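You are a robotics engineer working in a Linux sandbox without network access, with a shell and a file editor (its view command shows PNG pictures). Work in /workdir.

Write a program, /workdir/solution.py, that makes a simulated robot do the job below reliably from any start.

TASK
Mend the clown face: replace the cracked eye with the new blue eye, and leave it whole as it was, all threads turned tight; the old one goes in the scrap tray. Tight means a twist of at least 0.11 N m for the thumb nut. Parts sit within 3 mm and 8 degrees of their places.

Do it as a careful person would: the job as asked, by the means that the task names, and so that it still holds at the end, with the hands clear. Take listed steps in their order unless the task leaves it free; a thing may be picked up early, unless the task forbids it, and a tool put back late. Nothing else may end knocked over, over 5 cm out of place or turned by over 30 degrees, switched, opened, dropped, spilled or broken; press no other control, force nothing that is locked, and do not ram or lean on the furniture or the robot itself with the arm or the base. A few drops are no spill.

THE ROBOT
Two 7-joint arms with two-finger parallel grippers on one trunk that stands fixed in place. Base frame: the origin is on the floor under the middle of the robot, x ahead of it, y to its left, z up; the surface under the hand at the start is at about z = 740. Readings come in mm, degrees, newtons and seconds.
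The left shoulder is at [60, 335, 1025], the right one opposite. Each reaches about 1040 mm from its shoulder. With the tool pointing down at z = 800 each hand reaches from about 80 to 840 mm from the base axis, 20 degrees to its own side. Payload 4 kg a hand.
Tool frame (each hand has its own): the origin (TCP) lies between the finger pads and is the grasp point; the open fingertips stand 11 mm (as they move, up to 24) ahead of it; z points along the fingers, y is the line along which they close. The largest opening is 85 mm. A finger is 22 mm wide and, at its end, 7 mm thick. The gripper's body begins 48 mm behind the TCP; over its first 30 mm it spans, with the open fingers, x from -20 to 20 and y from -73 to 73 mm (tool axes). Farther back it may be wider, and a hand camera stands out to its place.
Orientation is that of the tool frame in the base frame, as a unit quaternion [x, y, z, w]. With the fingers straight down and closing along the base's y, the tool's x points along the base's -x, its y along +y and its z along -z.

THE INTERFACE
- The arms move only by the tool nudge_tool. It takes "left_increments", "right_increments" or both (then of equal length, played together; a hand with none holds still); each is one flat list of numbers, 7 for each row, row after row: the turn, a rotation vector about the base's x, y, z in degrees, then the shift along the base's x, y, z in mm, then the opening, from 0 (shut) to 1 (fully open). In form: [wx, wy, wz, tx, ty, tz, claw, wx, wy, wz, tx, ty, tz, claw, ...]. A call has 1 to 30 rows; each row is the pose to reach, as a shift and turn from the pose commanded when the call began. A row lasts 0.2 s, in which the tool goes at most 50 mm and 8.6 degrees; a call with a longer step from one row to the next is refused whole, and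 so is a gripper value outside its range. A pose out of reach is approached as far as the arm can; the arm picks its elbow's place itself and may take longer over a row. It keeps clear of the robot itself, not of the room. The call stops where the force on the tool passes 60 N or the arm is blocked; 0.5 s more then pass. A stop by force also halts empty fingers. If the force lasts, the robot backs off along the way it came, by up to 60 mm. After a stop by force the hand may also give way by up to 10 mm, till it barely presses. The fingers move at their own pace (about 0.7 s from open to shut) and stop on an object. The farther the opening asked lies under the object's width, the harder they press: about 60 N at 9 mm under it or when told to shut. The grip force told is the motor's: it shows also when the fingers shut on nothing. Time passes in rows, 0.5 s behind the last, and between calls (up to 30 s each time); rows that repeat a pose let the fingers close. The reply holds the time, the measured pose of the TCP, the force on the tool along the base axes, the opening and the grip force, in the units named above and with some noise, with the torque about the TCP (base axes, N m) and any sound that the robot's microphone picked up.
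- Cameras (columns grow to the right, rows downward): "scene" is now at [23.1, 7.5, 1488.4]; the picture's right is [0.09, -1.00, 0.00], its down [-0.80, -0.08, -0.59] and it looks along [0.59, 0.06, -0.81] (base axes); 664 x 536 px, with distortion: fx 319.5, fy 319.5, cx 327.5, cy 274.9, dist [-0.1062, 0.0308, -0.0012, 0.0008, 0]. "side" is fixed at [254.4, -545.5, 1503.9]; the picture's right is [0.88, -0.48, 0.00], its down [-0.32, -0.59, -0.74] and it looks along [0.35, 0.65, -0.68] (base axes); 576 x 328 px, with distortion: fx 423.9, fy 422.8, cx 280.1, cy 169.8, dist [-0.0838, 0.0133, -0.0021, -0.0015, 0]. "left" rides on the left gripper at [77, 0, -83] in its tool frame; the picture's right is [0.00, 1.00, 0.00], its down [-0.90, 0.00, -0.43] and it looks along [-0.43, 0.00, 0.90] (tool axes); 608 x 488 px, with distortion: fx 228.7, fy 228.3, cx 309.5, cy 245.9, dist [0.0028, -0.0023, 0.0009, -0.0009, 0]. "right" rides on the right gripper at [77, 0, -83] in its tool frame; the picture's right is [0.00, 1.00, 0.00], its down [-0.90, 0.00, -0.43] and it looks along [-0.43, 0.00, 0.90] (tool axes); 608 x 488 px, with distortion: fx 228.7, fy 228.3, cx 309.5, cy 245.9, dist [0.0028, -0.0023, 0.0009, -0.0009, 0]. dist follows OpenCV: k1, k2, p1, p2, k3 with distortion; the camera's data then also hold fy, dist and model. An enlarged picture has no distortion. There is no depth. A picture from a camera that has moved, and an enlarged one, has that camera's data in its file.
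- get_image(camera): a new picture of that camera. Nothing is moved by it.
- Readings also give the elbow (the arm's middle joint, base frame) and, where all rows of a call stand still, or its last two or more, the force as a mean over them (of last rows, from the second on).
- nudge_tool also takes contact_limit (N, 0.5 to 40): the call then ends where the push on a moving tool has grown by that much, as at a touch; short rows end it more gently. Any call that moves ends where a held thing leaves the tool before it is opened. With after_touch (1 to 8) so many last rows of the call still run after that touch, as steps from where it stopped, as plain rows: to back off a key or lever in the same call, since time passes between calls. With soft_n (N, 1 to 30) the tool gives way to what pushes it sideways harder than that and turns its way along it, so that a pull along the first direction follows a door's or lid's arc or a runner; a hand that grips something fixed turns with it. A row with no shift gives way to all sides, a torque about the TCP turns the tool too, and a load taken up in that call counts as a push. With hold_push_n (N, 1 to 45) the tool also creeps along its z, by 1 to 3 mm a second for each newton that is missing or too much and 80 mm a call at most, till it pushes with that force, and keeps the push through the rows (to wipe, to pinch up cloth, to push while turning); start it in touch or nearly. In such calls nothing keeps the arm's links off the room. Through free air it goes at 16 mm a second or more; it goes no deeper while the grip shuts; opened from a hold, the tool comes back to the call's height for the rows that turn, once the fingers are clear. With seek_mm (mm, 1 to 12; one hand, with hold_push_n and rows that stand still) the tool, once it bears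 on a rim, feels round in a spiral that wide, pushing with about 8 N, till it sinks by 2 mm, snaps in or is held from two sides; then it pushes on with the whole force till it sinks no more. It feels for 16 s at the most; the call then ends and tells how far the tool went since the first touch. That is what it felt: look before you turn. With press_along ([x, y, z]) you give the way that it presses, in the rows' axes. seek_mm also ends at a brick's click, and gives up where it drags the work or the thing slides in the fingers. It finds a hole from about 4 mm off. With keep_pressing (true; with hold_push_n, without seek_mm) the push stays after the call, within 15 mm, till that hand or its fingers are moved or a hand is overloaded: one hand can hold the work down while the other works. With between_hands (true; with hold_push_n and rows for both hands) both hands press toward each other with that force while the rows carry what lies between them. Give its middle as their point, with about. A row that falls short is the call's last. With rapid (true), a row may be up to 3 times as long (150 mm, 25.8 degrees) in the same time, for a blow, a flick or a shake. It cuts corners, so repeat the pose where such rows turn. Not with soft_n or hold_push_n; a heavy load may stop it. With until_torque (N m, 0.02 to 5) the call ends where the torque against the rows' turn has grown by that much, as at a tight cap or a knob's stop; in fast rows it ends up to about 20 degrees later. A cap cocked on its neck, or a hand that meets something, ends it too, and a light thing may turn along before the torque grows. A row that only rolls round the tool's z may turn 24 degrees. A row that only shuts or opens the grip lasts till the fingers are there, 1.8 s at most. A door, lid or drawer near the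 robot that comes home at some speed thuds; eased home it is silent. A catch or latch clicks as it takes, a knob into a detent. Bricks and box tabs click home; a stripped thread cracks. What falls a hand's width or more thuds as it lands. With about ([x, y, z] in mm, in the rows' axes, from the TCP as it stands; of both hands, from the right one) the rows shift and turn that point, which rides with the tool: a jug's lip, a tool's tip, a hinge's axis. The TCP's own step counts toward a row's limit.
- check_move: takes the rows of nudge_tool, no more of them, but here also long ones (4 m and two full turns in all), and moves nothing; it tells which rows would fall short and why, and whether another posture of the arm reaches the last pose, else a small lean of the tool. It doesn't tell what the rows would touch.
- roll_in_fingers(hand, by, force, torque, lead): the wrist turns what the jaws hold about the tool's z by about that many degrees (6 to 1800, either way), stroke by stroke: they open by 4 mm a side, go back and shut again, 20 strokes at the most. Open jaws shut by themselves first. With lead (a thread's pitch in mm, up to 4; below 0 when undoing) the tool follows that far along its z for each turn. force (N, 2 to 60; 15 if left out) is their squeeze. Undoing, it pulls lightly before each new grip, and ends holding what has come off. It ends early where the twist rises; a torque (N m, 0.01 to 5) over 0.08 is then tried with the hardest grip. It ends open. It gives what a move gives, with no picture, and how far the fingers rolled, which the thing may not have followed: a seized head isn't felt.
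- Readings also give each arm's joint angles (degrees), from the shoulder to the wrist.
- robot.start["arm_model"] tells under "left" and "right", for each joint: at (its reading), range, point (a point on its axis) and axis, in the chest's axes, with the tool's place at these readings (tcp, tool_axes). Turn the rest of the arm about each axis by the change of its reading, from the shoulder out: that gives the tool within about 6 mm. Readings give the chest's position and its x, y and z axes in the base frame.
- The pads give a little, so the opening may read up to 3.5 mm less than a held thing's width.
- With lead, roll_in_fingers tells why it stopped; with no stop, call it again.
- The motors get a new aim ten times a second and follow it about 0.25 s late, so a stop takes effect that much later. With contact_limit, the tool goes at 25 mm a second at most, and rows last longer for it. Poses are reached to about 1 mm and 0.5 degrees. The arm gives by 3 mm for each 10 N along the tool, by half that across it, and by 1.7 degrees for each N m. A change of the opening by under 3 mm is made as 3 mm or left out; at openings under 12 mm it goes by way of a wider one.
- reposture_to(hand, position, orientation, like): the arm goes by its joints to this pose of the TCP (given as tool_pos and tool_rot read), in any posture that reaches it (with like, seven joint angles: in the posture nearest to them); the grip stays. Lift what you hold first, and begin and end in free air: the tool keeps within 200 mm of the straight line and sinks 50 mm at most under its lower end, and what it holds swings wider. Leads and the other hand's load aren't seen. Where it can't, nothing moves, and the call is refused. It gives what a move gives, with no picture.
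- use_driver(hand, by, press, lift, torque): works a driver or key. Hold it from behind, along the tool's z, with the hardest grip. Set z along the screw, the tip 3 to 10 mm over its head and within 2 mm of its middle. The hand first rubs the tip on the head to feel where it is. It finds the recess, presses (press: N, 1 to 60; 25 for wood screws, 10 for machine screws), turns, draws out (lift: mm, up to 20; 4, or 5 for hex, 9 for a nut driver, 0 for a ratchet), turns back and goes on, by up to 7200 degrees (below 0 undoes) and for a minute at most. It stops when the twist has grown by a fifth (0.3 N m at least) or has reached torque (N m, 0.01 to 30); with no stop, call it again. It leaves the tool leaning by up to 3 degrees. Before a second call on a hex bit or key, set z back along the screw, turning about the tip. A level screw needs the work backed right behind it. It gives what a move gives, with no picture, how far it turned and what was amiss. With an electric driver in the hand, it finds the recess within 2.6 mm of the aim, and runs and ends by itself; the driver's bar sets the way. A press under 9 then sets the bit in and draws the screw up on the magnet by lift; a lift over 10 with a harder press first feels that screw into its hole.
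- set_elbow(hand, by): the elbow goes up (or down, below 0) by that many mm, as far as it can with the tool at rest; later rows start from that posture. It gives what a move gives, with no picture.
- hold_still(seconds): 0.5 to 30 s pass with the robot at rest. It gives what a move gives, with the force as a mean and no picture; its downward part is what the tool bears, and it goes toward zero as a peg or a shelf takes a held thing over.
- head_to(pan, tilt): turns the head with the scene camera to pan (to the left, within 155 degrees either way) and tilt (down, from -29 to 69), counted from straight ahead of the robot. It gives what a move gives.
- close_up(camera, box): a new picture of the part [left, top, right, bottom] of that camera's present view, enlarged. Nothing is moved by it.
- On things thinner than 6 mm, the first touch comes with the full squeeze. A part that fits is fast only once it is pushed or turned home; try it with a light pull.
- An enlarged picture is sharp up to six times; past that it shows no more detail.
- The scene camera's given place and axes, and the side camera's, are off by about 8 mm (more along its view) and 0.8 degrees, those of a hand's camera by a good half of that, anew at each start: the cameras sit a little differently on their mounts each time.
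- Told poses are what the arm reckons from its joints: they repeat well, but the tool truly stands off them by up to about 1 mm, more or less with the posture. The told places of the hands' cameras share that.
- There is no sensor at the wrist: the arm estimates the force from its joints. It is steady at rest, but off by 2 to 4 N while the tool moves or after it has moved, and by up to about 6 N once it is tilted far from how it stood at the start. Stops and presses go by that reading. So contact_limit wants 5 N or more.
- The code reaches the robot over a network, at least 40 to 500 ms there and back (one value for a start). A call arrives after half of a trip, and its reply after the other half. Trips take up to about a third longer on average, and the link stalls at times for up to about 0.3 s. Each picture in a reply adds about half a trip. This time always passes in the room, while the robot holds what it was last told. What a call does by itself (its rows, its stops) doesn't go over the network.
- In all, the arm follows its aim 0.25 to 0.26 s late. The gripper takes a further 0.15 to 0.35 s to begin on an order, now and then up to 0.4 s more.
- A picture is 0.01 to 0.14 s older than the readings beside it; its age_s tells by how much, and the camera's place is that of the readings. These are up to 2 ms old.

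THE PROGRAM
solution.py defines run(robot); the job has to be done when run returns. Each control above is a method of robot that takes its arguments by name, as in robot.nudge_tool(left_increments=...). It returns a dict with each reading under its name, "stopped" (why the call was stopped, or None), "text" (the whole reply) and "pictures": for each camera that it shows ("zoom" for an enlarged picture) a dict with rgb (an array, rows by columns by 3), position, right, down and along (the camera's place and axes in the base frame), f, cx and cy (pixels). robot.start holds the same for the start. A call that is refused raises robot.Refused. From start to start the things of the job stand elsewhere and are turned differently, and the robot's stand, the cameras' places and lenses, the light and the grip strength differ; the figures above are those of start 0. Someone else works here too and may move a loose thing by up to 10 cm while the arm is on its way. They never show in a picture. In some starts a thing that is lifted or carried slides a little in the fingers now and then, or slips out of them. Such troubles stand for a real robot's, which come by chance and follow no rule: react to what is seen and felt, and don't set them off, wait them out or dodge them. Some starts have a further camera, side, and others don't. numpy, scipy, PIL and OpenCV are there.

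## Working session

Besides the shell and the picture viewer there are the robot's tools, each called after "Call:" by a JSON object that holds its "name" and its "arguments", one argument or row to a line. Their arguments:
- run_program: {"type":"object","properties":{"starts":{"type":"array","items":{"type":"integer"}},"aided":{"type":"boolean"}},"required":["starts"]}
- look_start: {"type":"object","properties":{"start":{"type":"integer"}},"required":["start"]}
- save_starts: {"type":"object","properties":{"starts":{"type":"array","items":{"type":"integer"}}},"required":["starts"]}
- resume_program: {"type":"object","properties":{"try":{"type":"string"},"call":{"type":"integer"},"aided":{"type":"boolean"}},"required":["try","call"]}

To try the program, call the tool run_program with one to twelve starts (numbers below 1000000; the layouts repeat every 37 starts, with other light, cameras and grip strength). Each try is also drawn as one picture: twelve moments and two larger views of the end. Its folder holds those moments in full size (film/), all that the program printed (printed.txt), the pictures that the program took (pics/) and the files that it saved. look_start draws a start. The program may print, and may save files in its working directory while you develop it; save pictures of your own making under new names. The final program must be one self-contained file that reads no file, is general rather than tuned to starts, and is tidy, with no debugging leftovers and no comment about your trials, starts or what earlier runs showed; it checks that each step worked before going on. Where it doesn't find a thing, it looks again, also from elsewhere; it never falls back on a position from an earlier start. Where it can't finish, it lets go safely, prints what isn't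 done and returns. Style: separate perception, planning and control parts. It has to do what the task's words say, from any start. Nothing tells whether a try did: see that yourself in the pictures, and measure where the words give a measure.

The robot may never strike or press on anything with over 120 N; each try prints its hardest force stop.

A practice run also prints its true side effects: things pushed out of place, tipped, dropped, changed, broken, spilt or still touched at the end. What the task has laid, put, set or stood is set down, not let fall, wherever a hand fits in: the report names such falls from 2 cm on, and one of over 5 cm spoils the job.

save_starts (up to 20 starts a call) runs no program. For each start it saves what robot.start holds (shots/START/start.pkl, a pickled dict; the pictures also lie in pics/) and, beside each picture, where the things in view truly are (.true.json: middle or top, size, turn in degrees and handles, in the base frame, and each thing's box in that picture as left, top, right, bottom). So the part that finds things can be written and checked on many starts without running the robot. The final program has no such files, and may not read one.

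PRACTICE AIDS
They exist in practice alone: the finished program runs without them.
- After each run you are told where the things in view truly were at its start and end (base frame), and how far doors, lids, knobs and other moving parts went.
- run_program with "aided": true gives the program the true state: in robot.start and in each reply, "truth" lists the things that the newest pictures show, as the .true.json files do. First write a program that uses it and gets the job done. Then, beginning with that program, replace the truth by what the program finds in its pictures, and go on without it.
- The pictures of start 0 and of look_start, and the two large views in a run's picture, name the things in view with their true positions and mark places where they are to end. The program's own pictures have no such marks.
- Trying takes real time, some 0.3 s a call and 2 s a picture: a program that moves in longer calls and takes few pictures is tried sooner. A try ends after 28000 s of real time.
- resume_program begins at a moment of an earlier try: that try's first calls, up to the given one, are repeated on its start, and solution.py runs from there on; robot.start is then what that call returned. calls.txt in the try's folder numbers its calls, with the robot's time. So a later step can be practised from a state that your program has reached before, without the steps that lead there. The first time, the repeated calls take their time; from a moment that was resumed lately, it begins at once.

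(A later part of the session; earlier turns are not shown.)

```bash
cd /workdir && ls && wc -l src/*.py && cat build.sh && cat src/e_plan.py
```

```text
build.sh
dev
m0.png
m1.png
m2.png
mont.py
pics
runs
shots
solution.py
src
src_022
start0
summ.py
  135 src/a_head.py
  202 src/b_shapes.py
  252 src/c_core.py
  147 src/d_find.py
  305 src/e_plan.py
  376 src/f_arm.py
  326 src/g_job.py
 1743 total
#!/bin/sh
cd /workdir; cat src/[a-z]_*.py > solution.py; for f in "$@"; do cat dev/$f.py >> solution.py; done; python3 -c "exec(open('solution.py').read())" && wc -l solution.py
# ======================================================================================
# Planning: the workplace, the arm's reach, grasps and routes
# ======================================================================================

CHART_SIZE = 900
HOVER = 50.0
FINGER_PLAY = 9.0
CARRY_HEIGHT = 58.0


class Bench:
    """What is known of the workplace: the table, the head, and where each part lies.

    The charts have a cell for each square millimetre of the table round the head.
    """

    def __init__(self, head):
        self.head = head
        self.table = head[2, 3] - HEAD_ABOVE_TABLE
        self.places = {PLATE: head}
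        self.corner = head[:2, 3] - CHART_SIZE / 2
        self.free = np.ones((CHART_SIZE, CHART_SIZE), bool)
        self.clutter = np.zeros((CHART_SIZE, CHART_SIZE), np.float32)

    def solids_of(self, parts):
        return [carry(self.places[part], solid) for part in parts for solid in part.solids]

    def solids(self, without=None):
        return ([carry(self.head, solid) for solid in HEAD_SOLIDS]
                + self.solids_of(part for part in self.places if part is not without))

    def lookalikes(self, part):
        """The solids of the known things that could be taken for a part."""
        return self.solids_of(other for other in self.places if other is not part
                              and (other is PLATE or other.material == part.material))

    def cells(self, points):
        cells = np.clip(np.round(points[..., :2] - self.corner), 0, CHART_SIZE - 1).astype(int)
        return cells[..., 0], cells[..., 1]

    def chart(self, views):
        """Marks the table as free where it shows wood or a known thing, and the rest as clutter.

        Clutter is taken to rise steeply from its edge, as a leaning leaflet does.
        """
        grid = np.dstack([*np.indices(self.free.shape), np.zeros(self.free.shape)])
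        grid += [*self.corner, self.table]
        free, seen = np.zeros_like(self.free), np.zeros_like(self.free)
        for view in views:
            known = cv2.dilate(view.cover(self.solids()).view(np.uint8), disc(5)) > 0
            plain = ((view.material('wood') > 0.5) | known) & ~view.cover(view.blinds)
            pixels = view.project(grid)[0]
            free |= view.holds(pixels) & (sample(plain.view(np.uint8), pixels) > 0)
            seen |= view.holds(pixels)
        free = cv2.morphologyEx(free.view(np.uint8), cv2.MORPH_OPEN, disc(3))
        regions = ndimage.label(cv2.morphologyEx(free, cv2.MORPH_CLOSE, disc(3)))[0]
        self.free = regions == 1 + np.argmax(np.bincount(regions.ravel(), minlength=2)[1:])
        depth = ndimage.distance_transform_edt(~self.free)
        self.clutter = (np.minimum(2 * depth, 270) * seen).astype(np.float32)


class Relief:
    """A height map of all that the hand has to keep clear of."""

    def __init__(self, bench, without=None):
        self.bench = bench
        heights = bench.clutter + np.float32(bench.table)
        for solid in bench.solids(without):
            layer = np.zeros_like(heights)
            hull = cv2.convexHull(np.column_stack(bench.cells(solid)[::-1]).astype(np.int32))
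            np.maximum(heights, cv2.fillConvexPoly(layer, hull, solid[:, 2].max()), out=heights)
        self.heights = {margin: cv2.dilate(heights, disc(margin)) for margin in (1, 3, 5, 10)}

    def gap(self, points, margin):
        """How high some points stand over whatever is within a margin of them."""
        return np.min(points[:, 2] - self.heights[margin][self.bench.cells(points)])

    def crowding(self, tool, part):
        """What it costs to come down to a pose with the fingers open round a part."""
        hand = hand_points(part.width + FINGER_PLAY)
        for margin, cost in ((5, 0.0), (3, 0.3), (1, 0.9)):
            if all(self.gap(carry(backed(tool, back), hand), margin) > 0 for back in (0, 20, HOVER)):
                return cost
        return np.inf

    def open_spots(self, radius, count=4):
        """Spots on the table near the head with room for a thing, and what each costs."""
        bench = self.bench
        room = ndimage.distance_transform_edt(bench.free & (self.heights[1] < bench.table + 8))
        spots = np.dstack(np.indices(room.shape))[::10, ::10].reshape(-1, 2) + bench.corner
        spare = room[bench.cells(spots)] - radius
        away = np.linalg.norm(spots - bench.head[:2, 3], axis=1)
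        costs = np.where((spare > 12) & (away < 280), away / 200 - np.minimum(spare, 45) / 20, np.inf)
        while count and np.isfinite(costs.min()):
            best, count = np.argmin(costs), count - 1
            yield spots[best], costs[best]
            costs[np.linalg.norm(spots - spots[best], axis=1) < 60] = np.inf


class Span:
    """Which poses of the tool an arm can take, and how it gets from one to another."""

    LENGTH = 725.0
    WRIST_TO_TCP = 309.5
    YAWS = (-42.0, 270.0)

    def __init__(self, reading, side):
        self.sign = 1 if side == 'left' else -1
        chest = pose(reading['chest position'], np.transpose(reading['chest axes']))
        self.shoulder = carry(chest, (60, 335 * self.sign, 0))

    def angles(self, tools):
        """Yaw, lean and roll. The yaw counts the way round that the wrist's range allows."""
        yaw = np.degrees(np.arctan2(-tools[..., 0, 1], tools[..., 1, 1]))
        return (self.sign * ((self.sign * yaw + 66) % 360 - 66),
                np.degrees(np.arctan2(-tools[..., 2, 0], -tools[..., 2, 2])),
                np.degrees(np.arcsin(np.clip(tools[..., 2, 1], -1, 1))))

    def effort(self, tools, headroom=0.0):
        """How awkward poses are; infinite unless the arm can take them and also rise from them."""
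        yaw, lean, roll = self.angles(tools)
        pointing, offset = tools[..., :3, 2], tools[..., :3, 3] - self.shoulder
        wrist = offset - self.WRIST_TO_TCP * pointing + UP * np.asarray(headroom)[..., None]
        outward = np.sum(unit(offset[..., :2]) * pointing[..., :2], axis=-1)
        possible = ((np.linalg.norm(wrist, axis=-1) < self.LENGTH) & (outward > -0.42)
                    & (self.YAWS[0] < self.sign * yaw) & (self.sign * yaw < self.YAWS[1])
                    & (np.abs(lean) < 72) & (np.abs(roll) < 30))
        effort = np.abs(yaw) / 90 + np.abs(lean) / 20 + (lean / 50) ** 2 + np.abs(roll) / 8
        return np.where(possible, effort, np.inf)

    def pulled_in(self, tool):
        """A pose, drawn toward the shoulder as far as need be for the arm to reach it."""
        wrist = carry(tool, (0, 0, -self.WRIST_TO_TCP)) - self.shoulder
        radius = np.sqrt(max((self.LENGTH + 3) ** 2 - wrist[2] ** 2, 0))
        return shifted(tool, min(radius - np.linalg.norm(wrist[:2]), 0) * unit(wrist * [1, 1, 0]))

    def between(self, first, last, step, turn_step=7.0):
        """Poses from one to another, in steps no longer than those given."""
        begin, end = (np.array([*tool[:3, 3], *self.angles(tool)]) for tool in (first, last))
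        count = max(1, np.linalg.norm(end[:3] - begin[:3]) / step,
                    np.linalg.norm(end[3:] - begin[3:]) / turn_step)
        return [self.pulled_in(tool_pose(row[:3], *row[3:]))
                for row in np.linspace(begin, end, 1 + int(np.ceil(count)))[1:]]


def plan_route(relief, span, start, goal, points):
    """Way points for the hand and its load: straight if that is clear, else up, over and down."""
    def is_clear(tool):
        placed = carry(tool, points)
        return relief.gap(placed, 10) > 7 and placed[:, 2].min() > relief.bench.table + CARRY_HEIGHT

    if np.linalg.norm((goal - start)[:2, 3]) < 4 and difference(start, goal)[1] < 5:
        return [goal]
    for level in np.arange(min(start[2, 3], goal[2, 3]), relief.bench.table + 380, 5.0):
        first, last = (span.pulled_in(raised(tool, level)) for tool in (start, goal))
        if all(map(is_clear, [first, *span.between(first, last, 10.0)])):
            return [first, last, goal]
    return None


def plan_viewpoint(relief, span, points, target, distance, yaw=0.0, lean=0.0):
    """The pose nearest to the one asked for in which the fingers point at a target from free air."""
    options = [(abs(spin) / 90 + tip / 20 + more / 50,
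                backed(tool_pose(target, yaw + spin, lean + tip), distance + more))
               for spin in (0, -20, 20, -40, 40) for tip in range(0, 46, 3)
               for more in (0, 25, 50, 90)]
    for _, tool in sorted(options, key=lambda option: option[0]):
        if (np.isfinite(span.effort(tool, max(0, relief.bench.table + 130 - tool[2, 3])))
                and relief.gap(carry(tool, points), 10) > 10):
            return tool
    return None


@lru_cache(None)
def grasps_of(part):
    """Poses of the tool on a part, in the part's frame, and what each costs.

    A leaning tool is lifted a little, and may be drawn aside, to clear what the part rests on.
    """
    fingers, grasps, costs = np.vstack(finger_solids(part.width)), [], []
    for lean in (0, *np.outer((2, 4, 6, 9, 12, 16, *range(20, 116, 5)), (1, -1)).ravel()):
        tool = backed(tool_pose((0, 0, 0), 0, lean), PINCH_AHEAD)
        lift = max(0.0, part.floor - part.pinch[2] - carry(tool, fingers)[:, 2].min())
        for aside in (0, 4) if part.is_round and abs(lean) > 20 else (0,):
            grasp = shifted(tool, (-aside * np.sign(lean), 0, lift if lift < 5.5 else 0))
            if lift < 5.5 or part.is_round:
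                grasps += [upright(part.pinch, spin) @ grasp for spin in part.spins]
                costs += [aside / 2] * len(part.spins)
    return (np.vstack([stance @ grasps for stance in part.standing]),
            np.tile(costs, len(part.standing)))


def work_effort(bench, span, tools):
    """The effort of poses at which to grip or let go; infinite where the hand meets the table."""
    heights = tools[..., 2, 3] - bench.table
    lowest = np.min(tools[..., 2, :3] @ HAND_HULL.T, axis=-1) + heights
    return np.where(lowest > 0, span.effort(tools, np.maximum(HOVER, 135 - heights)), np.inf)


def righting_effort(relief, span, part, place):
    """What it would take to pick up a lying part by its top, so that it can then be stood up."""
    middle, heading = carry(place, part.pinch) + UP * 5, bearing(place[:, 2])
    tools = [backed(tool_pose(middle, heading + yaw, lean), PINCH_AHEAD)
             for yaw, lean in ((180, 45), (0, -45))]
    return min(work_effort(relief.bench, span, tool) + relief.crowding(tool, part) for tool in tools)


Plan = namedtuple('Plan', 'cost grasp goal')


def plan_put(relief, span, part, grasps, costs, goals):
    """Pairs of a grasp and a goal for a part that the hand can serve, the easiest first."""
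    if not len(goals) or not len(grasps):
        return []
    places, prices = (np.array(column) for column in zip(*goals))
    totals = costs[:, None] + prices + work_effort(relief.bench, span, places @ grasps[:, None])
    plans = []
    for index in np.argsort(totals, axis=None)[:6000]:
        way, goal = divmod(index, len(places))
        if len(plans) == 150 or np.isinf(totals[way, goal]):
            break
        cost = totals[way, goal] + relief.crowding(places[goal] @ grasps[way], part)
        if np.isfinite(cost):
            plans.append(Plan(cost, grasps[way], places[goal]))
    return sorted(plans, key=lambda plan: plan.cost)


def plan_carry(relief, span, part, goals):
    """The same for a part that has still to be picked up from where it lies."""
    grasps, costs = grasps_of(part)
    tools = relief.bench.places[part] @ grasps
    costs = costs + work_effort(relief.bench, span, tools)
    for index in np.flatnonzero(np.isfinite(costs)):
        costs[index] += relief.crowding(tools[index], part)
    possible = np.isfinite(costs)
    return plan_put(relief, span, part, grasps[possible], costs[possible], goals)


# Destinations. Each offers goals, as poses with a cost, and tells whether a part has arrived.


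class Seat:
    """A part's own place in the head."""

    tolerance = 2.3

    def __init__(self, place):
        self.place = place

    def goals(self, relief, span, part):
        spins = range(0, 360, 10) if part.is_round else [0]
        return [(self.place @ spun(spin), 0.0) for spin in spins]

    def depth(self, part):
        return part.depth

    def has(self, bench, part):
        place = bench.places[part]
        distance, angle = difference(place, self.place)
        return distance < 2.2 and (tilt_of(place) if part.is_round else angle) < 5


class Parking:
    """Any open spot on the table; a part is stood upright there if the hand can do so."""

    tolerance = 6.0

    def goals(self, relief, span, part):
        bench, goals = relief.bench, []
        for spot, cost in relief.open_spots(part.radius):
            for heading in range(0, 360, 10):
                place = upright((*spot, bench.table), bearing(bench.head[:, 0]) + heading)
                askew = 0 if part.is_round else abs(wrapped(heading)) / 60
                goals.append((place @ pose(-part.centre * [1, 1, 0]), cost + askew))
                if part.is_round and heading % 30 == 0:
                    lying = place @ part.lying
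                    goals.append((lying, cost + 12 + righting_effort(relief, span, part, lying)))
        return goals

    def depth(self, part):
        return 0.0

    def has(self, bench, part):
        return carry(bench.places[part], part.points)[:, 2].min() < bench.table + 25


class Scrap:
    """The floor of the scrap tray."""

    tolerance = 6.0

    def goals(self, relief, span, part):
        floor = relief.bench.places[TRAY] @ TRAY_FLOOR
        return [(floor @ pose(-carry(attitude, part.centre) * [1, 1, 0]) @ attitude, 0.0)
                for rest in (np.eye(4), part.lying)
                for attitude in (spun(spin) @ rest for spin in range(0, 360, 10))]

    def depth(self, part):
        return 20.0

    def has(self, bench, part):
        middle = carry(inverse(bench.places[TRAY]) @ bench.places[part], part.centre)
        return bool(np.all(np.abs(middle) < (34, 26, 26)))
```

```bash
cd /workdir && cat src/g_job.py
```

```text
# ======================================================================================
# Control: the steps of the job
# ======================================================================================

REST_PLACES = {'left': (380, 400, 1080), 'right': (380, -400, 1080)}
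TRIES = 12


def find_head(robot, arms):
    """Finds the clown's face with the head camera and makes sure of it with the nearer hand."""
    for pan, tilt in ((0, 50), (0, 38), (30, 50), (-30, 50), (0, 62)):
        robot.head_to(pan=pan, tilt=tilt)
        scene = Sight(robot)
        view = scene.snap(scene.centre - (0, 0.03 * scene.size[1]), 0.5)
        scene.camera.wood = wood_colour(view.rgb)
        for nose in noses(view)[:2]:
            arm = arms['left' if nose.place[1] > 0 else 'right']
            with suppress(Setback):
                return approach_face(robot, arm, nose.place)
            arm.glide(tool_pose(REST_PLACES[arm.side]))
    raise Setback('the clown face is nowhere to be seen')


def approach_face(robot, arm, nose):
    """Looks at a supposed nose from two high places; gives a hand with a first idea of the bench."""
    stands = [tool_pose(nose + (-100, 0, 170)), tool_pose(nose + (-60, 70 * arm.span.sign, 170))]
    if not all(np.isfinite(arm.span.effort(stand)) for stand in stands):
        raise Setback('the face is out of reach')
    arm.glide(stands[0], WIDE_OPEN, rest=2)
    sight = Sight(robot, arm)
    wide_views, close_views = [sight.wide()], [sight.zoom(nose, 75)]
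    sight.camera.mount = mount_by_fingers(wide_views[0]).mount
    arm.glide(stands[1], rest=2)
    wide_views.append(sight.wide())
    close_views.append(sight.zoom(nose, 75))
    fits = [recognise_face(point, close_views)
            for point in middles(PLATE, close_views, nose[2] - PLATE.middle[2])
            if np.linalg.norm(point - nose) < 60]
    if not fits or max(found.score for found in fits) < 0.5:
        raise Setback('that is not the face')
    bench = Bench(max(fits, key=lambda found: found.score).place)
    bench.chart(wide_views)
    hand = Hand(arm, sight, bench)
    calibrate(hand, wide_views, close_views)
    return hand, wide_views


def calibrate(hand, wide_views, views):
    """Views the face from many sides, which tells both its place and the camera's on the hand."""
    sight, head = hand.sight, hand.bench.head
    nose = carry(head, PLATE.middle)
    for distance, yaw, lean in ((120, 0, 0), (60, 0, 18), (60, -30, 5), (55, 0, 0), (55, 35, 0),
                                (55, 75, 0), (110, 75, 0)):
        hand.go_and_face(nose, distance, yaw, lean)
        views.append(sight.zoom(nose - 8 * UP, 45))
        if distance > 100:
            wide_views.append(sight.wide())
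    finger_view = sight.zoom(carry(hand.arm.tool, (0, 0, -3)), 50)
    for reach in (5.0, 1.5):
        head, score, sight.camera.mount = mount_by_face(head, views, finger_view, reach)
    if score < 0.7:
        raise Setback('the views of the face do not agree')
    hand.bench = Bench(head)
    hand.bench.chart(wide_views)


class ThumbScrew:
    """Turns the thumb nut on its stud in short strokes that keep the fingers clear of the eyes."""

    SWING = 38.0
    OFF_CENTRE = 5.0
    OPEN, LIGHT, FIRM = 24.0, 12.0, 8.0
    RISE_PER_STROKE = 0.19
    TWIST, LAST_TWIST = 0.16, 0.25

    def __init__(self, hand, seat):
        self.hand, self.arm, self.seat = hand, hand.arm, seat
        self.height = 0.0

    def tool(self, angle, push=0.0):
        place = self.seat[:3, 3] + UP * (max(self.height + 25.2, 26.3) - push)
        return tool_pose(place, bearing(self.seat[:, 0]) + angle) @ pose((self.OFF_CENTRE, 0, 0))

    def straddle(self, way):
        """Brings the open fingers down round the nut, to where a stroke begins."""
        tool = self.tool(-way * self.SWING)
        self.hand.travel(backed(tool, HOVER), self.OPEN)
        self.measure()
        if self.arm.feel_toward(tool, 8, 8.0) > 2.5:
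            raise Setback('the fingers do not get down round the thumb nut')

    def measure(self):
        """Looks how high the nut stands over its seat."""
        bench, guess = self.hand.bench, shifted(self.seat, UP * self.height)
        view = self.hand.view_of(NUT, guess)
        found = fit(NUT.shape, guess, [view], (0.15, 0.15, 4, 0, 0, 0), others=bench.solids(NUT))
        if found.score < 0.5:
            self.hand.forget(NUT)
            raise Setback('the thumb nut is not on its stud')
        self.height = found.place[2, 3] - self.seat[2, 3]
        bench.places[NUT] = shifted(self.seat, UP * self.height)

    def strokes(self, way, grip):
        """Three strokes, anticlockwise for way 1, and a look at what they did."""
        angles, rows = way * np.linspace(-self.SWING, self.SWING, 5), []
        push = 0.2 if way < 0 else -0.05
        self.arm.move(self.tool(angles[0]), self.OPEN)
        for _ in range(3):
            rows += [(self.tool(angle, push * index), grip) for index, angle in enumerate(angles)]
            self.height = np.clip(self.height + way * self.RISE_PER_STROKE, 0, THREAD_LENGTH + 1)
            rows += [(self.tool(angle), self.OPEN) for angle in angles[::-1]]
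        self.arm.play(rows)
        self.measure()

    def undo(self):
        """Turns the nut until it has risen off its thread, and a little more."""
        self.straddle(1)
        spare = 0
        for _ in range(20):
            self.strokes(1, self.FIRM if self.height < 1 else self.LIGHT)
            spare += self.height > THREAD_LENGTH - 0.9
            if spare == 3:
                return
        raise Setback('the thumb nut does not come loose')

    def run_down(self):
        """Turns the nut down until it is all but seated."""
        self.straddle(-1)
        start = self.height
        for batch in range(18):
            if self.height < 0.6:
                return
            if batch == 5 and self.height > start - 1.2:
                break
            self.strokes(-1, self.LIGHT)
        raise Setback('the thumb nut does not take its thread')

    def firm_stroke(self, twist, swing):
        """A slow stroke with a firm grip that ends at a twist; tells whether it met that at once."""
        arm = self.arm
        arm.move(self.tool(self.SWING), self.OPEN)
        arm.set_grip(self.FIRM)
        start = arm.tool
        rows = [(self.tool(self.SWING - angle), self.FIRM) for angle in np.arange(4, swing + 1, 4)]
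        at_once = arm.play(rows, until_torque=twist) and difference(arm.tool, start)[1] < 20
        arm.set_grip(self.OPEN)
        return at_once

    def tighten(self):
        """Turns on until three strokes in a row meet the twist at once, then nips the nut up.

        One such stop alone proves little, since the torque reading wavers.
        """
        stops = 0
        for _ in range(24):
            stops = stops + 1 if self.firm_stroke(self.TWIST, 2 * self.SWING) else 0
            if stops == 3:
                self.firm_stroke(self.LAST_TWIST, 20)
                self.measure()
                if self.height < 1.2:
                    return
                break
        raise Setback('the thumb nut does not get tight')


class Repair:
    """The steps of the job, each of which is tried again after a setback."""

    def __init__(self, hand, wide_views):
        self.hand, self.bench, self.wide_views = hand, hand.bench, wide_views
        self.seats = {PLATE: self.bench.head}

    def steps(self):
        return [('finding the scrap tray and the new eye', self.find_supplies),
                ('taking off the face plate', lambda: self.bring(PLATE, Parking())),
                ('telling the cracked eye from the good one', self.look_inside),
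                ('taking off the thumb nut', self.remove_nut),
                ('taking off the eye clamp', lambda: self.bring(CLAMP, Parking())),
                ('putting the cracked eye into the scrap tray', self.scrap_old_eye),
                ('putting in the new eye', self.fit_eyes),
                ('putting the eye clamp back', lambda: self.bring(CLAMP, Seat(self.seats[CLAMP]))),
                ('turning the thumb nut tight', self.fit_nut),
                ('snapping the face plate on', self.fit_plate),
                ('making sure that the cracked eye is in the tray', self.check_scrap)]

    def attempt(self, step):
        for tries_left in reversed(range(TRIES)):
            try:
                return step()
            except Setback:
                self.hand.recover()
                if not tries_left:
                    raise

    def locate(self, part):
        """Finds a part whose place is not known; one that fell may well be back in its seat."""
        hand = self.hand
        if part not in self.bench.places and part in self.seats:
            middle = carry(self.seats[part], part.centre)
            if np.linalg.norm((hand.last_seen[part] - middle)[:2]) < 40:
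                with suppress(Setback):
                    hand.go_and_face(middle, 75)
                    self.bench.places[part] = self.seats[part]
                    hand.confirm(part)
        if part not in self.bench.places:
            hand.search(part)

    def look_at(self, part):
        """Makes sure of a part's place, and searches for it if it has gone."""
        if part in self.bench.places:
            self.hand.go_and_face(carry(self.bench.places[part], part.centre), 70 + part.radius)
            with suppress(Setback):
                self.hand.confirm(part)
        self.locate(part)

    def bring(self, part, destination):
        """Takes a part to a destination unless it is there, with a change of grip if need be."""
        for _ in range(5):
            self.locate(part)
            if destination.has(self.bench, part):
                return
            grasp, stop = self.hand.choose_grasp(part, destination)
            self.hand.take(part, grasp)
            if isinstance(stop, Scrap):
                self.look_at(TRAY)
            self.hand.put(stop)
        if not destination.has(self.bench, part):
            raise Setback(f'the {part.name} does not stay in its place')

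    def find_supplies(self):
        for part in (TRAY, NEW_EYE):
            self.locate(part)
        self.bench.chart(self.wide_views)

    def look_inside(self):
        """Notes where each part sits in the open head, and which of the eyes is the cracked one."""
        hand, bench, views = self.hand, self.bench, []
        middle = carry(bench.head, (-3, 0, 15))
        for yaw in (60, 0):
            hand.go_and_face(middle, 75, yaw)
            views.append(hand.sight.zoom(middle, 48))
        sockets = sorted((bench.head @ socket for socket in SOCKETS.values()),
                         key=lambda place: sum(blueness(view, place) for view in views))
        seats = {OLD_EYE: sockets[0], GOOD_EYE: sockets[1],
                 NUT: bench.head @ NUT_SEAT, CLAMP: bench.head @ CLAMP_SEAT}
        bench.places.update(seats)
        for part, seat in seats.items():
            found = refine(part, seat, views, bench.solids(part), 2.0)
            if found.score < 0.5:
                raise Setback(f'the {part.name} is not to be seen in the head')
            bench.places[part] = self.seats[part] = found.place
        self.seats[NEW_EYE] = self.seats[OLD_EYE]
        self.screw = ThumbScrew(hand, self.seats[NUT])
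        self.seats[NUT] = shifted(self.seats[NUT], UP * LOOSE_NUT_HEIGHT)

    def remove_nut(self):
        self.locate(NUT)
        if np.linalg.norm((self.bench.places[NUT] - self.seats[NUT])[:2, 3]) < 2:
            self.screw.undo()
        self.bring(NUT, Parking())

    def scrap_old_eye(self):
        self.locate(TRAY)
        self.bring(OLD_EYE, Scrap())

    def fit_eyes(self):
        self.bring(NEW_EYE, Seat(self.seats[NEW_EYE]))
        with suppress(Setback):
            self.hand.confirm(GOOD_EYE)
        self.bring(GOOD_EYE, Seat(self.seats[GOOD_EYE]))

    def fit_nut(self):
        """Sets the nut on its stud and turns it tight; one that does not catch is set on anew."""
        screw = self.screw
        if NUT not in self.bench.places or screw.height > THREAD_LENGTH - 1:
            self.bring(NUT, Parking())
            self.bring(NUT, Seat(self.seats[NUT]))
            screw.height = LOOSE_NUT_HEIGHT
        screw.run_down()
        screw.tighten()

    def fit_plate(self):
        """Sets the face plate on and presses its nose with the shut fingertips until it snaps."""
        hand, arm, seat = self.hand, self.hand.arm, self.seats[PLATE]
        self.bring(PLATE, Seat(shifted(seat, UP * 1.4)))
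        top = carry(seat, PLATE.middle + UP * 11)
        touch = plan_viewpoint(Relief(self.bench), hand.span, hand_points(0), top, tip_reach(0) + 15)
        hand.travel(touch, SHUT)
        arm.feel_toward(shifted(touch, -20 * UP), 6, 2.5)
        for _ in range(14):
            arm.move(shifted(arm.aim, -3 * UP), rest=1)
            snapped = 'snap' in arm.reply['text']
            if snapped or arm.reading('ft_force')[2] > 48:
                break
        arm.glide(backed(touch, 35))
        if not snapped:
            self.bring(PLATE, Parking())
            raise Setback('the face plate does not snap on')
        self.bench.places[PLATE] = seat

    def check_scrap(self):
        self.look_at(TRAY)
        with suppress(Setback):
            self.hand.confirm(OLD_EYE)
        self.scrap_old_eye()


def run(robot):
    arms = {side: Arm(robot, side) for side in REST_PLACES}
    try:
        for side, arm in arms.items():
            arm.glide(tool_pose(REST_PLACES[side]))
        repair = Repair(*find_head(robot, arms))
    except Setback as setback:
        print(f'Nothing is done: {setback}.')
        return
    steps = repair.steps()
    try:
        while steps:
            repair.attempt(steps[0][1])
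            steps.pop(0)
        print('The clown face is mended, and the cracked eye is in the scrap tray.')
    except Setback as setback:
        print(f'Gave up: {setback}. Not done: {"; ".join(name for name, _ in steps)}.')
    with suppress(Setback):
        repair.hand.travel(tool_pose(REST_PLACES[repair.hand.arm.side]))
```

```bash
cd /workdir && cat src/f_arm.py
```

```text
# ======================================================================================
# Control: the arm and its camera
# ======================================================================================

SHUT = 0.0


class Setback(Exception):
    """Something did not go as planned; the step may be tried again."""


class Arm:
    """One arm. Its rows count from the pose last commanded, so that pose is kept as `aim`."""

    def __init__(self, robot, side):
        self.robot, self.side, self.reply = robot, side, robot.start
        self.span = Span(self.reply, side)
        self.aim, self.grip = self.tool, min(self.opening, WIDE_OPEN)

    def reading(self, name):
        return self.reply[f'{self.side}_{name}']

    @property
    def tool(self):
        axes = Rotation.from_quat(self.reading('tool_rot')).as_matrix()
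        return pose(self.reading('tool_pos'), axes)

    @property
    def opening(self):
        return self.reading('opening')

    def increments(self, rows):
        flat = [(*turn_vector(tool @ inverse(self.aim)), *(tool - self.aim)[:3, 3], grip / WIDE_OPEN)
                for tool, grip in rows]
        return {f'{self.side}_increments': np.ravel(flat).tolist()}

    def can_follow(self, tools):
        """Asks the robot whether the arm can go through some poses one after the other."""
        path = [tool for first, last in zip([self.aim, *tools], tools)
                for tool in self.span.between(first, last, 300.0, 60.0)]
        rows = self.increments([(tool, self.grip) for tool in path[:30]])
        try:
            return 'fall short' not in self.robot.check_move(**rows)['text']
        except self.robot.Refused:
            return True

    def play(self, rows, **options):
        """Runs rows of (pose, opening), and tells whether they were stopped on the way."""
        try:
            self.reply = self.robot.nudge_tool(**self.increments(rows), **options)
        except self.robot.Refused as refusal:
            raise Setback(f'a move was refused ({refusal})') from refusal
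        (last, self.grip), text = rows[-1], self.reply['text']
        way = (last - self.aim)[:3, 3]
        if 'now the measured one' in text or 'out of reach' in text:
            self.aim = self.tool
        elif self.reply['stopped'] and way @ way > 1:
            self.aim = shifted(self.aim, way * (way @ (self.tool - self.aim)[:3, 3]) / (way @ way))
        else:
            self.aim = last
        if 'left the tool' in text:
            raise Setback('the part slipped out of the fingers')
        return bool(self.reply['stopped'])

    def move(self, target, grip=None, step=30.0, rest=0, **options):
        """Goes straight to a pose, and tells whether it was stopped on the way."""
        tools = self.span.between(self.aim, target, step) + [target] * rest
        rows = [(tool, self.grip if grip is None else grip) for tool in tools]
        size = 30 if difference(self.aim, target)[1] < 150 else 20
        return any(self.play(rows[at:at + size], **options) for at in range(0, len(rows), size))

    def glide(self, target, grip=None, rest=1):
        """A move through free air, which also keeps the aim true to where the tool is."""
        for _ in range(2):
            if self.move(target, grip, rest=rest):
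                raise Setback('the arm was stopped in free air')
            distance, angle = difference(self.tool, target)
            if distance < 2.5 and angle < 2:
                spin = turn(0.2 * turn_vector(self.tool @ inverse(target)))
                self.aim = shifted(pose(target[:3, 3], spin @ target[:3, :3]),
                                   0.2 * (self.tool - target)[:3, 3])
                return
            self.aim = self.tool
        raise Setback('the arm does not reach that far')

    def set_grip(self, grip):
        self.play([(self.aim, grip)] * 2)

    def feel_toward(self, target, force, step):
        """Goes toward a pose until something holds the tool up; tells how far short it ends.

        The force reading wavers in a move, so a stop only counts if a second try gets no farther.
        """
        way, short = unit((target - self.aim)[:3, 3]), np.inf
        while True:
            stopped = self.move(target, step=step, contact_limit=force)
            before, short = short, float(way @ (target - self.tool)[:3, 3])
            if not stopped or short > before - 1.0:
                return short


class Sight:
    """Enlarged pictures, which have no distortion, from an arm's camera or else from the head's."""

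    def __init__(self, robot, arm=None):
        self.robot, self.arm, self.camera = robot, arm, Camera()
        self.name = arm.side if arm else 'scene'
        picture = robot.get_image(camera=self.name)['pictures'][self.name]
        self.camera.wood = wood_colour(picture['rgb'])
        self.size = np.array(picture['rgb'].shape[1::-1])
        self.focal, self.centre = picture['f'], np.array([picture['cx'], picture['cy']])
        self.offsets = []

    def snap(self, middle, share):
        """A view of a share of the picture's width and height round a pixel."""
        half = self.size * np.clip(share, 0.12, 1) / 2
        middle = np.clip(middle, half, self.size - half)
        box = [int(round(edge)) for edge in (*(middle - half), *(middle + half))]
        picture = self.robot.close_up(camera=self.name, box=box)['pictures']['zoom']
        if not self.arm:
            return View(picture, self.camera)
        # A hand camera's told place is up to date, but stands off the arm's own readings.
        tool = told_pose(picture) @ inverse(CAMERA_IN_TOOL)
        self.offsets.append((tool - self.arm.tool)[:3, 3])
        place = tool[:3, 3] - np.median(self.offsets, axis=0)
        return View(picture, self.camera, place, self.arm.opening)

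    def wide(self):
        return self.snap(self.size / 2, 1.0)

    def zoom(self, point, radius):
        """A view from the hand of a ball round a point."""
        local = carry(inverse(self.arm.tool @ CAMERA_IN_TOOL @ self.camera.mount), point)
        scale = self.focal / max(local[2], 30.0)
        return self.snap(self.centre + scale * local[:2], 2 * scale * radius / self.size[1])


class Hand:
    """An arm with its camera on the bench: it looks, picks up and puts down."""

    def __init__(self, arm, sight, bench):
        self.arm, self.sight, self.bench, self.span = arm, sight, bench, arm.span
        self.hold = None
        self.last_seen = {}

    # Getting about and looking.

    def points(self, grip):
        """The hand, with its fingers anywhere from now to that opening, and its load."""
        if self.hold is None:
            return np.vstack([hand_points(round(self.arm.opening)), hand_points(round(grip))])
        part = self.hold.part
        return np.vstack([hand_points(part.width), carry(self.hold.place, part.points)])

    def travel(self, tool, grip=None):
        """Goes to a pose, clear of everything. Empty fingers take their new opening up in the air."""
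        arm = self.arm
        grip = arm.grip if grip is None or self.hold else grip
        route = plan_route(Relief(self.bench), self.span, arm.aim, tool, self.points(grip))
        if route is None:
            raise Setback('there is no clear way')
        if difference(arm.aim, route[0])[0] > 1 and len(route) > 1:
            arm.glide(route[0], rest=0)
        if len(route) > 1 and difference(route[1], tool)[0] > 1:
            arm.glide(route[1], grip, rest=0)
        arm.glide(tool, grip, rest=2)

    def go_and_face(self, target, distance, yaw=0.0, lean=0.0):
        """Points the open fingers at a target; the yaw counts toward the arm's own side."""
        tool = plan_viewpoint(Relief(self.bench), self.span, self.points(WIDE_OPEN), target, distance,
                              yaw * self.span.sign, lean)
        if tool is None:
            raise Setback('there is no room to look')
        self.travel(tool, WIDE_OPEN)

    def with_load(self, view):
        if self.hold:
            place = view.tool @ self.hold.place
            view.blinds += [carry(place, solid) for solid in self.hold.part.solids]
        return view

    def view_of(self, part, place, border=10.0):
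        return self.sight.zoom(carry(place, part.centre), part.radius + border)

    def forget(self, part):
        if part in self.bench.places:
            self.last_seen[part] = carry(self.bench.places.pop(part), part.centre)

    def confirm(self, part, reach=4.0):
        """Looks at a part where it should be and corrects its place; tells how far that was off."""
        bench = self.bench
        place = bench.places[part]
        view = self.with_load(self.view_of(part, place))
        found = refine(part, place, [view], bench.solids(part), reach)
        if found.score < part.sure:
            self.forget(part)
            raise Setback(f'the {part.name} is not where it should be')
        bench.places[part] = found.place
        return difference(found.place, place)[0]

    def examine(self, part, lead):
        """Looks closely from two sides at what may be a part, and notes its place if it is."""
        bench, views = self.bench, []
        for yaw in (0, 55):
            self.go_and_face(lead, 85 + part.radius, yaw)
            views.append(self.with_load(self.sight.zoom(lead, part.radius + 40)))
        points = sorted(middles(part, views, bench.table, bench.lookalikes(part)),
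                        key=lambda point: np.linalg.norm(point - lead))
        for point in points[:2]:
            found = recognise(part, point, views, bench.table, bench.solids(part))
            if found.score > part.sure:
                bench.places[part] = found.place
                return True
        return False

    def leads(self, part, tried):
        """Patches on the table that may be a part, in a wide view from where the hand is."""
        bench = self.bench
        view = self.with_load(self.sight.wide())
        return [patch.place for patch in patches(view, part, bench.table, bench.lookalikes(part))
                if bench.clutter[bench.cells(patch.place)] < 2 * part.radius + 15
                and np.linalg.norm(patch.place - bench.head[:3, 3]) < 350
                and all(np.linalg.norm(patch.place - other) > 15 for other in tried)]

    def search(self, part):
        """Looks for a part: first round where it was last seen, then from all round the head."""
        head, tried = self.bench.head[:3, 3], []
        near = self.last_seen.get(part, head)
        outlooks = [(near, 0), *((head + (x, y, 0), yaw) for yaw in (0, 80)
                                 for x, y in ((0, 0), (-130, 0), (0, 140), (0, -140)))]
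        for target, yaw in outlooks:
            with suppress(Setback):
                self.go_and_face([*target[:2], self.bench.table], 200, yaw)
                for _ in range(3):
                    leads = self.leads(part, tried)
                    if not leads:
                        break
                    tried.append(min(leads, key=lambda lead: np.linalg.norm(lead - near)))
                    if self.examine(part, tried[-1]):
                        return
        raise Setback(f'the {part.name} is nowhere to be seen')

    # Picking up.

    def first_in_reach(self, plans, source=None):
        """The first plan that the robot, too, takes to be within the arm's reach."""
        for plan in plans[:1] + plans[1::12]:
            places = [plan.goal] if source is None else [source, plan.goal]
            if self.arm.can_follow([shifted(place @ plan.grasp, UP * height)
                                    for place in places for height in (HOVER, 0, HOVER)]):
                return plan
        return None

    def choose_grasp(self, part, destination):
        """A grasp for the way to a destination, or else for a stop on the table to change grip."""
        relief = Relief(self.bench, part)
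        for stop in (destination, Parking()):
            plans = plan_carry(relief, self.span, part, stop.goals(relief, self.span, part))
            plan = self.first_in_reach(plans, self.bench.places[part])
            if plan:
                return plan.grasp, stop
        raise Setback(f'the hand cannot get at the {part.name}')

    def take(self, part, grasp):
        """Looks, comes down round a part, looks again, grips it and lifts it."""
        arm, bench = self.arm, self.bench
        self.travel(backed(bench.places[part] @ grasp, HOVER), part.width + FINGER_PLAY)
        if self.confirm(part) > 0.7:
            arm.glide(backed(bench.places[part] @ grasp, HOVER), rest=0)
        if arm.feel_toward(bench.places[part] @ grasp, 8, 8.0) > 2.5:
            self.forget(part)
            raise Setback(f'the fingers met something on their way to the {part.name}')
        if self.confirm(part, 3.0) > 2.5:
            raise Setback(f'the {part.name} has moved')
        arm.set_grip(SHUT)
        if abs(arm.opening - part.width) > 2.5:
            self.forget(part)
            raise Setback(f'the fingers did not get hold of the {part.name}')
        place = bench.places[part]
        hold = take_hold(part, place, self.view_of(part, place), bench.solids(part))
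        self.lift(hold)

    def lift(self, hold):
        """Draws a gripped part out of its seat. Only the face plate may need a pull."""
        arm, part = self.arm, hold.part
        start = arm.aim
        if not Parking().has(self.bench, part):
            clear = shifted(start, UP * (part.depth + 2))
            stuck = (arm.move(clear, step=4.0) if part is PLATE
                     else arm.feel_toward(clear, 10, 4.0) > 2.5)
            if stuck:
                arm.move(start, step=4.0)
                raise Setback(f'the {part.name} does not come off')
        self.hold = hold
        self.forget(part)

    # Putting down.

    def check_load(self):
        """Looks at the part in the fingers; tells whether it lies as it did before."""
        before, arm = self.hold, self.arm
        if abs(arm.opening - before.part.width) > 6:
            raise Setback(f'the {before.part.name} is no longer in the fingers')
        after = check_hold(before, self.view_of(before.part, arm.tool @ before.place))
        self.hold = after or before
        return after is before

    def choose_goal(self, destination):
        part, relief = self.hold.part, Relief(self.bench)
        plans = plan_put(relief, self.span, part, inverse(self.hold.place)[None], np.zeros(1),
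                         destination.goals(relief, self.span, part))
        plan = self.first_in_reach(plans)
        if plan is None:
            raise Setback(f'the {part.name} cannot be put down as it is held')
        return plan.goal

    def put(self, destination):
        """Carries the held part over a destination, lowers it until it bears and lets go."""
        arm, part = self.arm, self.hold.part
        goal = self.choose_goal(destination)
        clearance = UP * (destination.depth(part) + 10)
        self.travel(shifted(goal @ inverse(self.hold.place), clearance))
        if not self.check_load():
            goal = self.choose_goal(destination)
            self.travel(shifted(goal @ inverse(self.hold.place), clearance))
        tool = goal @ inverse(self.hold.place)
        height = self.lower(tool)
        if isinstance(destination, Seat) and height > destination.tolerance:
            arm.play([(arm.aim, SHUT)] * 2, hold_push_n=6, seek_mm=3, press_along=[0, 0, -1])
            arm.aim = arm.tool
            height = self.lower(pose([*arm.aim[:2, 3], tool[2, 3]], arm.aim[:3, :3]))
        if not -6 < height < destination.tolerance:
            arm.move(shifted(arm.aim, clearance + UP * max(0, -height)), step=4.0)
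            raise Setback(f'the {part.name} does not go down into its place')
        self.let_go(pose([*(arm.tool @ self.hold.place)[:2, 3], goal[2, 3]], goal[:3, :3]))
        self.confirm(part)

    def lower(self, tool):
        """Lowers the load until it bears; tells how far above the given pose the tool then is."""
        return self.arm.feel_toward(shifted(tool, -8 * UP), 5, 2.5) - 8

    def let_go(self, place):
        part, self.hold = self.hold.part, None
        self.bench.places[part] = place
        self.arm.set_grip(part.width + FINGER_PLAY)
        self.arm.glide(backed(self.arm.aim, HOVER), rest=2)

    def shed(self):
        """Lowers the load onto an open spot just as it hangs, and lets go."""
        arm, bench, part = self.arm, self.bench, self.hold.part
        for spot, _ in Relief(bench).open_spots(part.radius, 1):
            load = carry(arm.aim @ self.hold.place, part.points)
            shift = [*(spot - load.mean(0)[:2]), bench.table + 15 - load[:, 2].min()]
            self.travel(shifted(arm.aim, shift))
        self.lower(shifted(arm.aim, -UP * (arm.aim[2, 3] - bench.table - PINCH_AHEAD)))
        self.let_go(arm.tool @ self.hold.place)

    def recover(self):
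        """After a setback: lays down what is still held, and leaves the fingers open and clear.

        A part that has caused trouble is forgotten, so that it is examined afresh.
        """
        arm, part = self.arm, self.hold and self.hold.part
        for lay_down in (lambda: self.put(Parking()), self.shed):
            if self.hold and arm.opening > part.width - 6:
                with suppress(Setback):
                    lay_down()
        if self.hold and arm.opening <= part.width - 6:
            self.last_seen[part], self.hold = carry(arm.tool, (0, 0, PINCH_AHEAD)), None
        self.forget(part)
        with suppress(Setback):
            if not self.hold:
                arm.set_grip(max(arm.grip, 27))
            arm.glide(raised(arm.aim, self.bench.table + 130))
```

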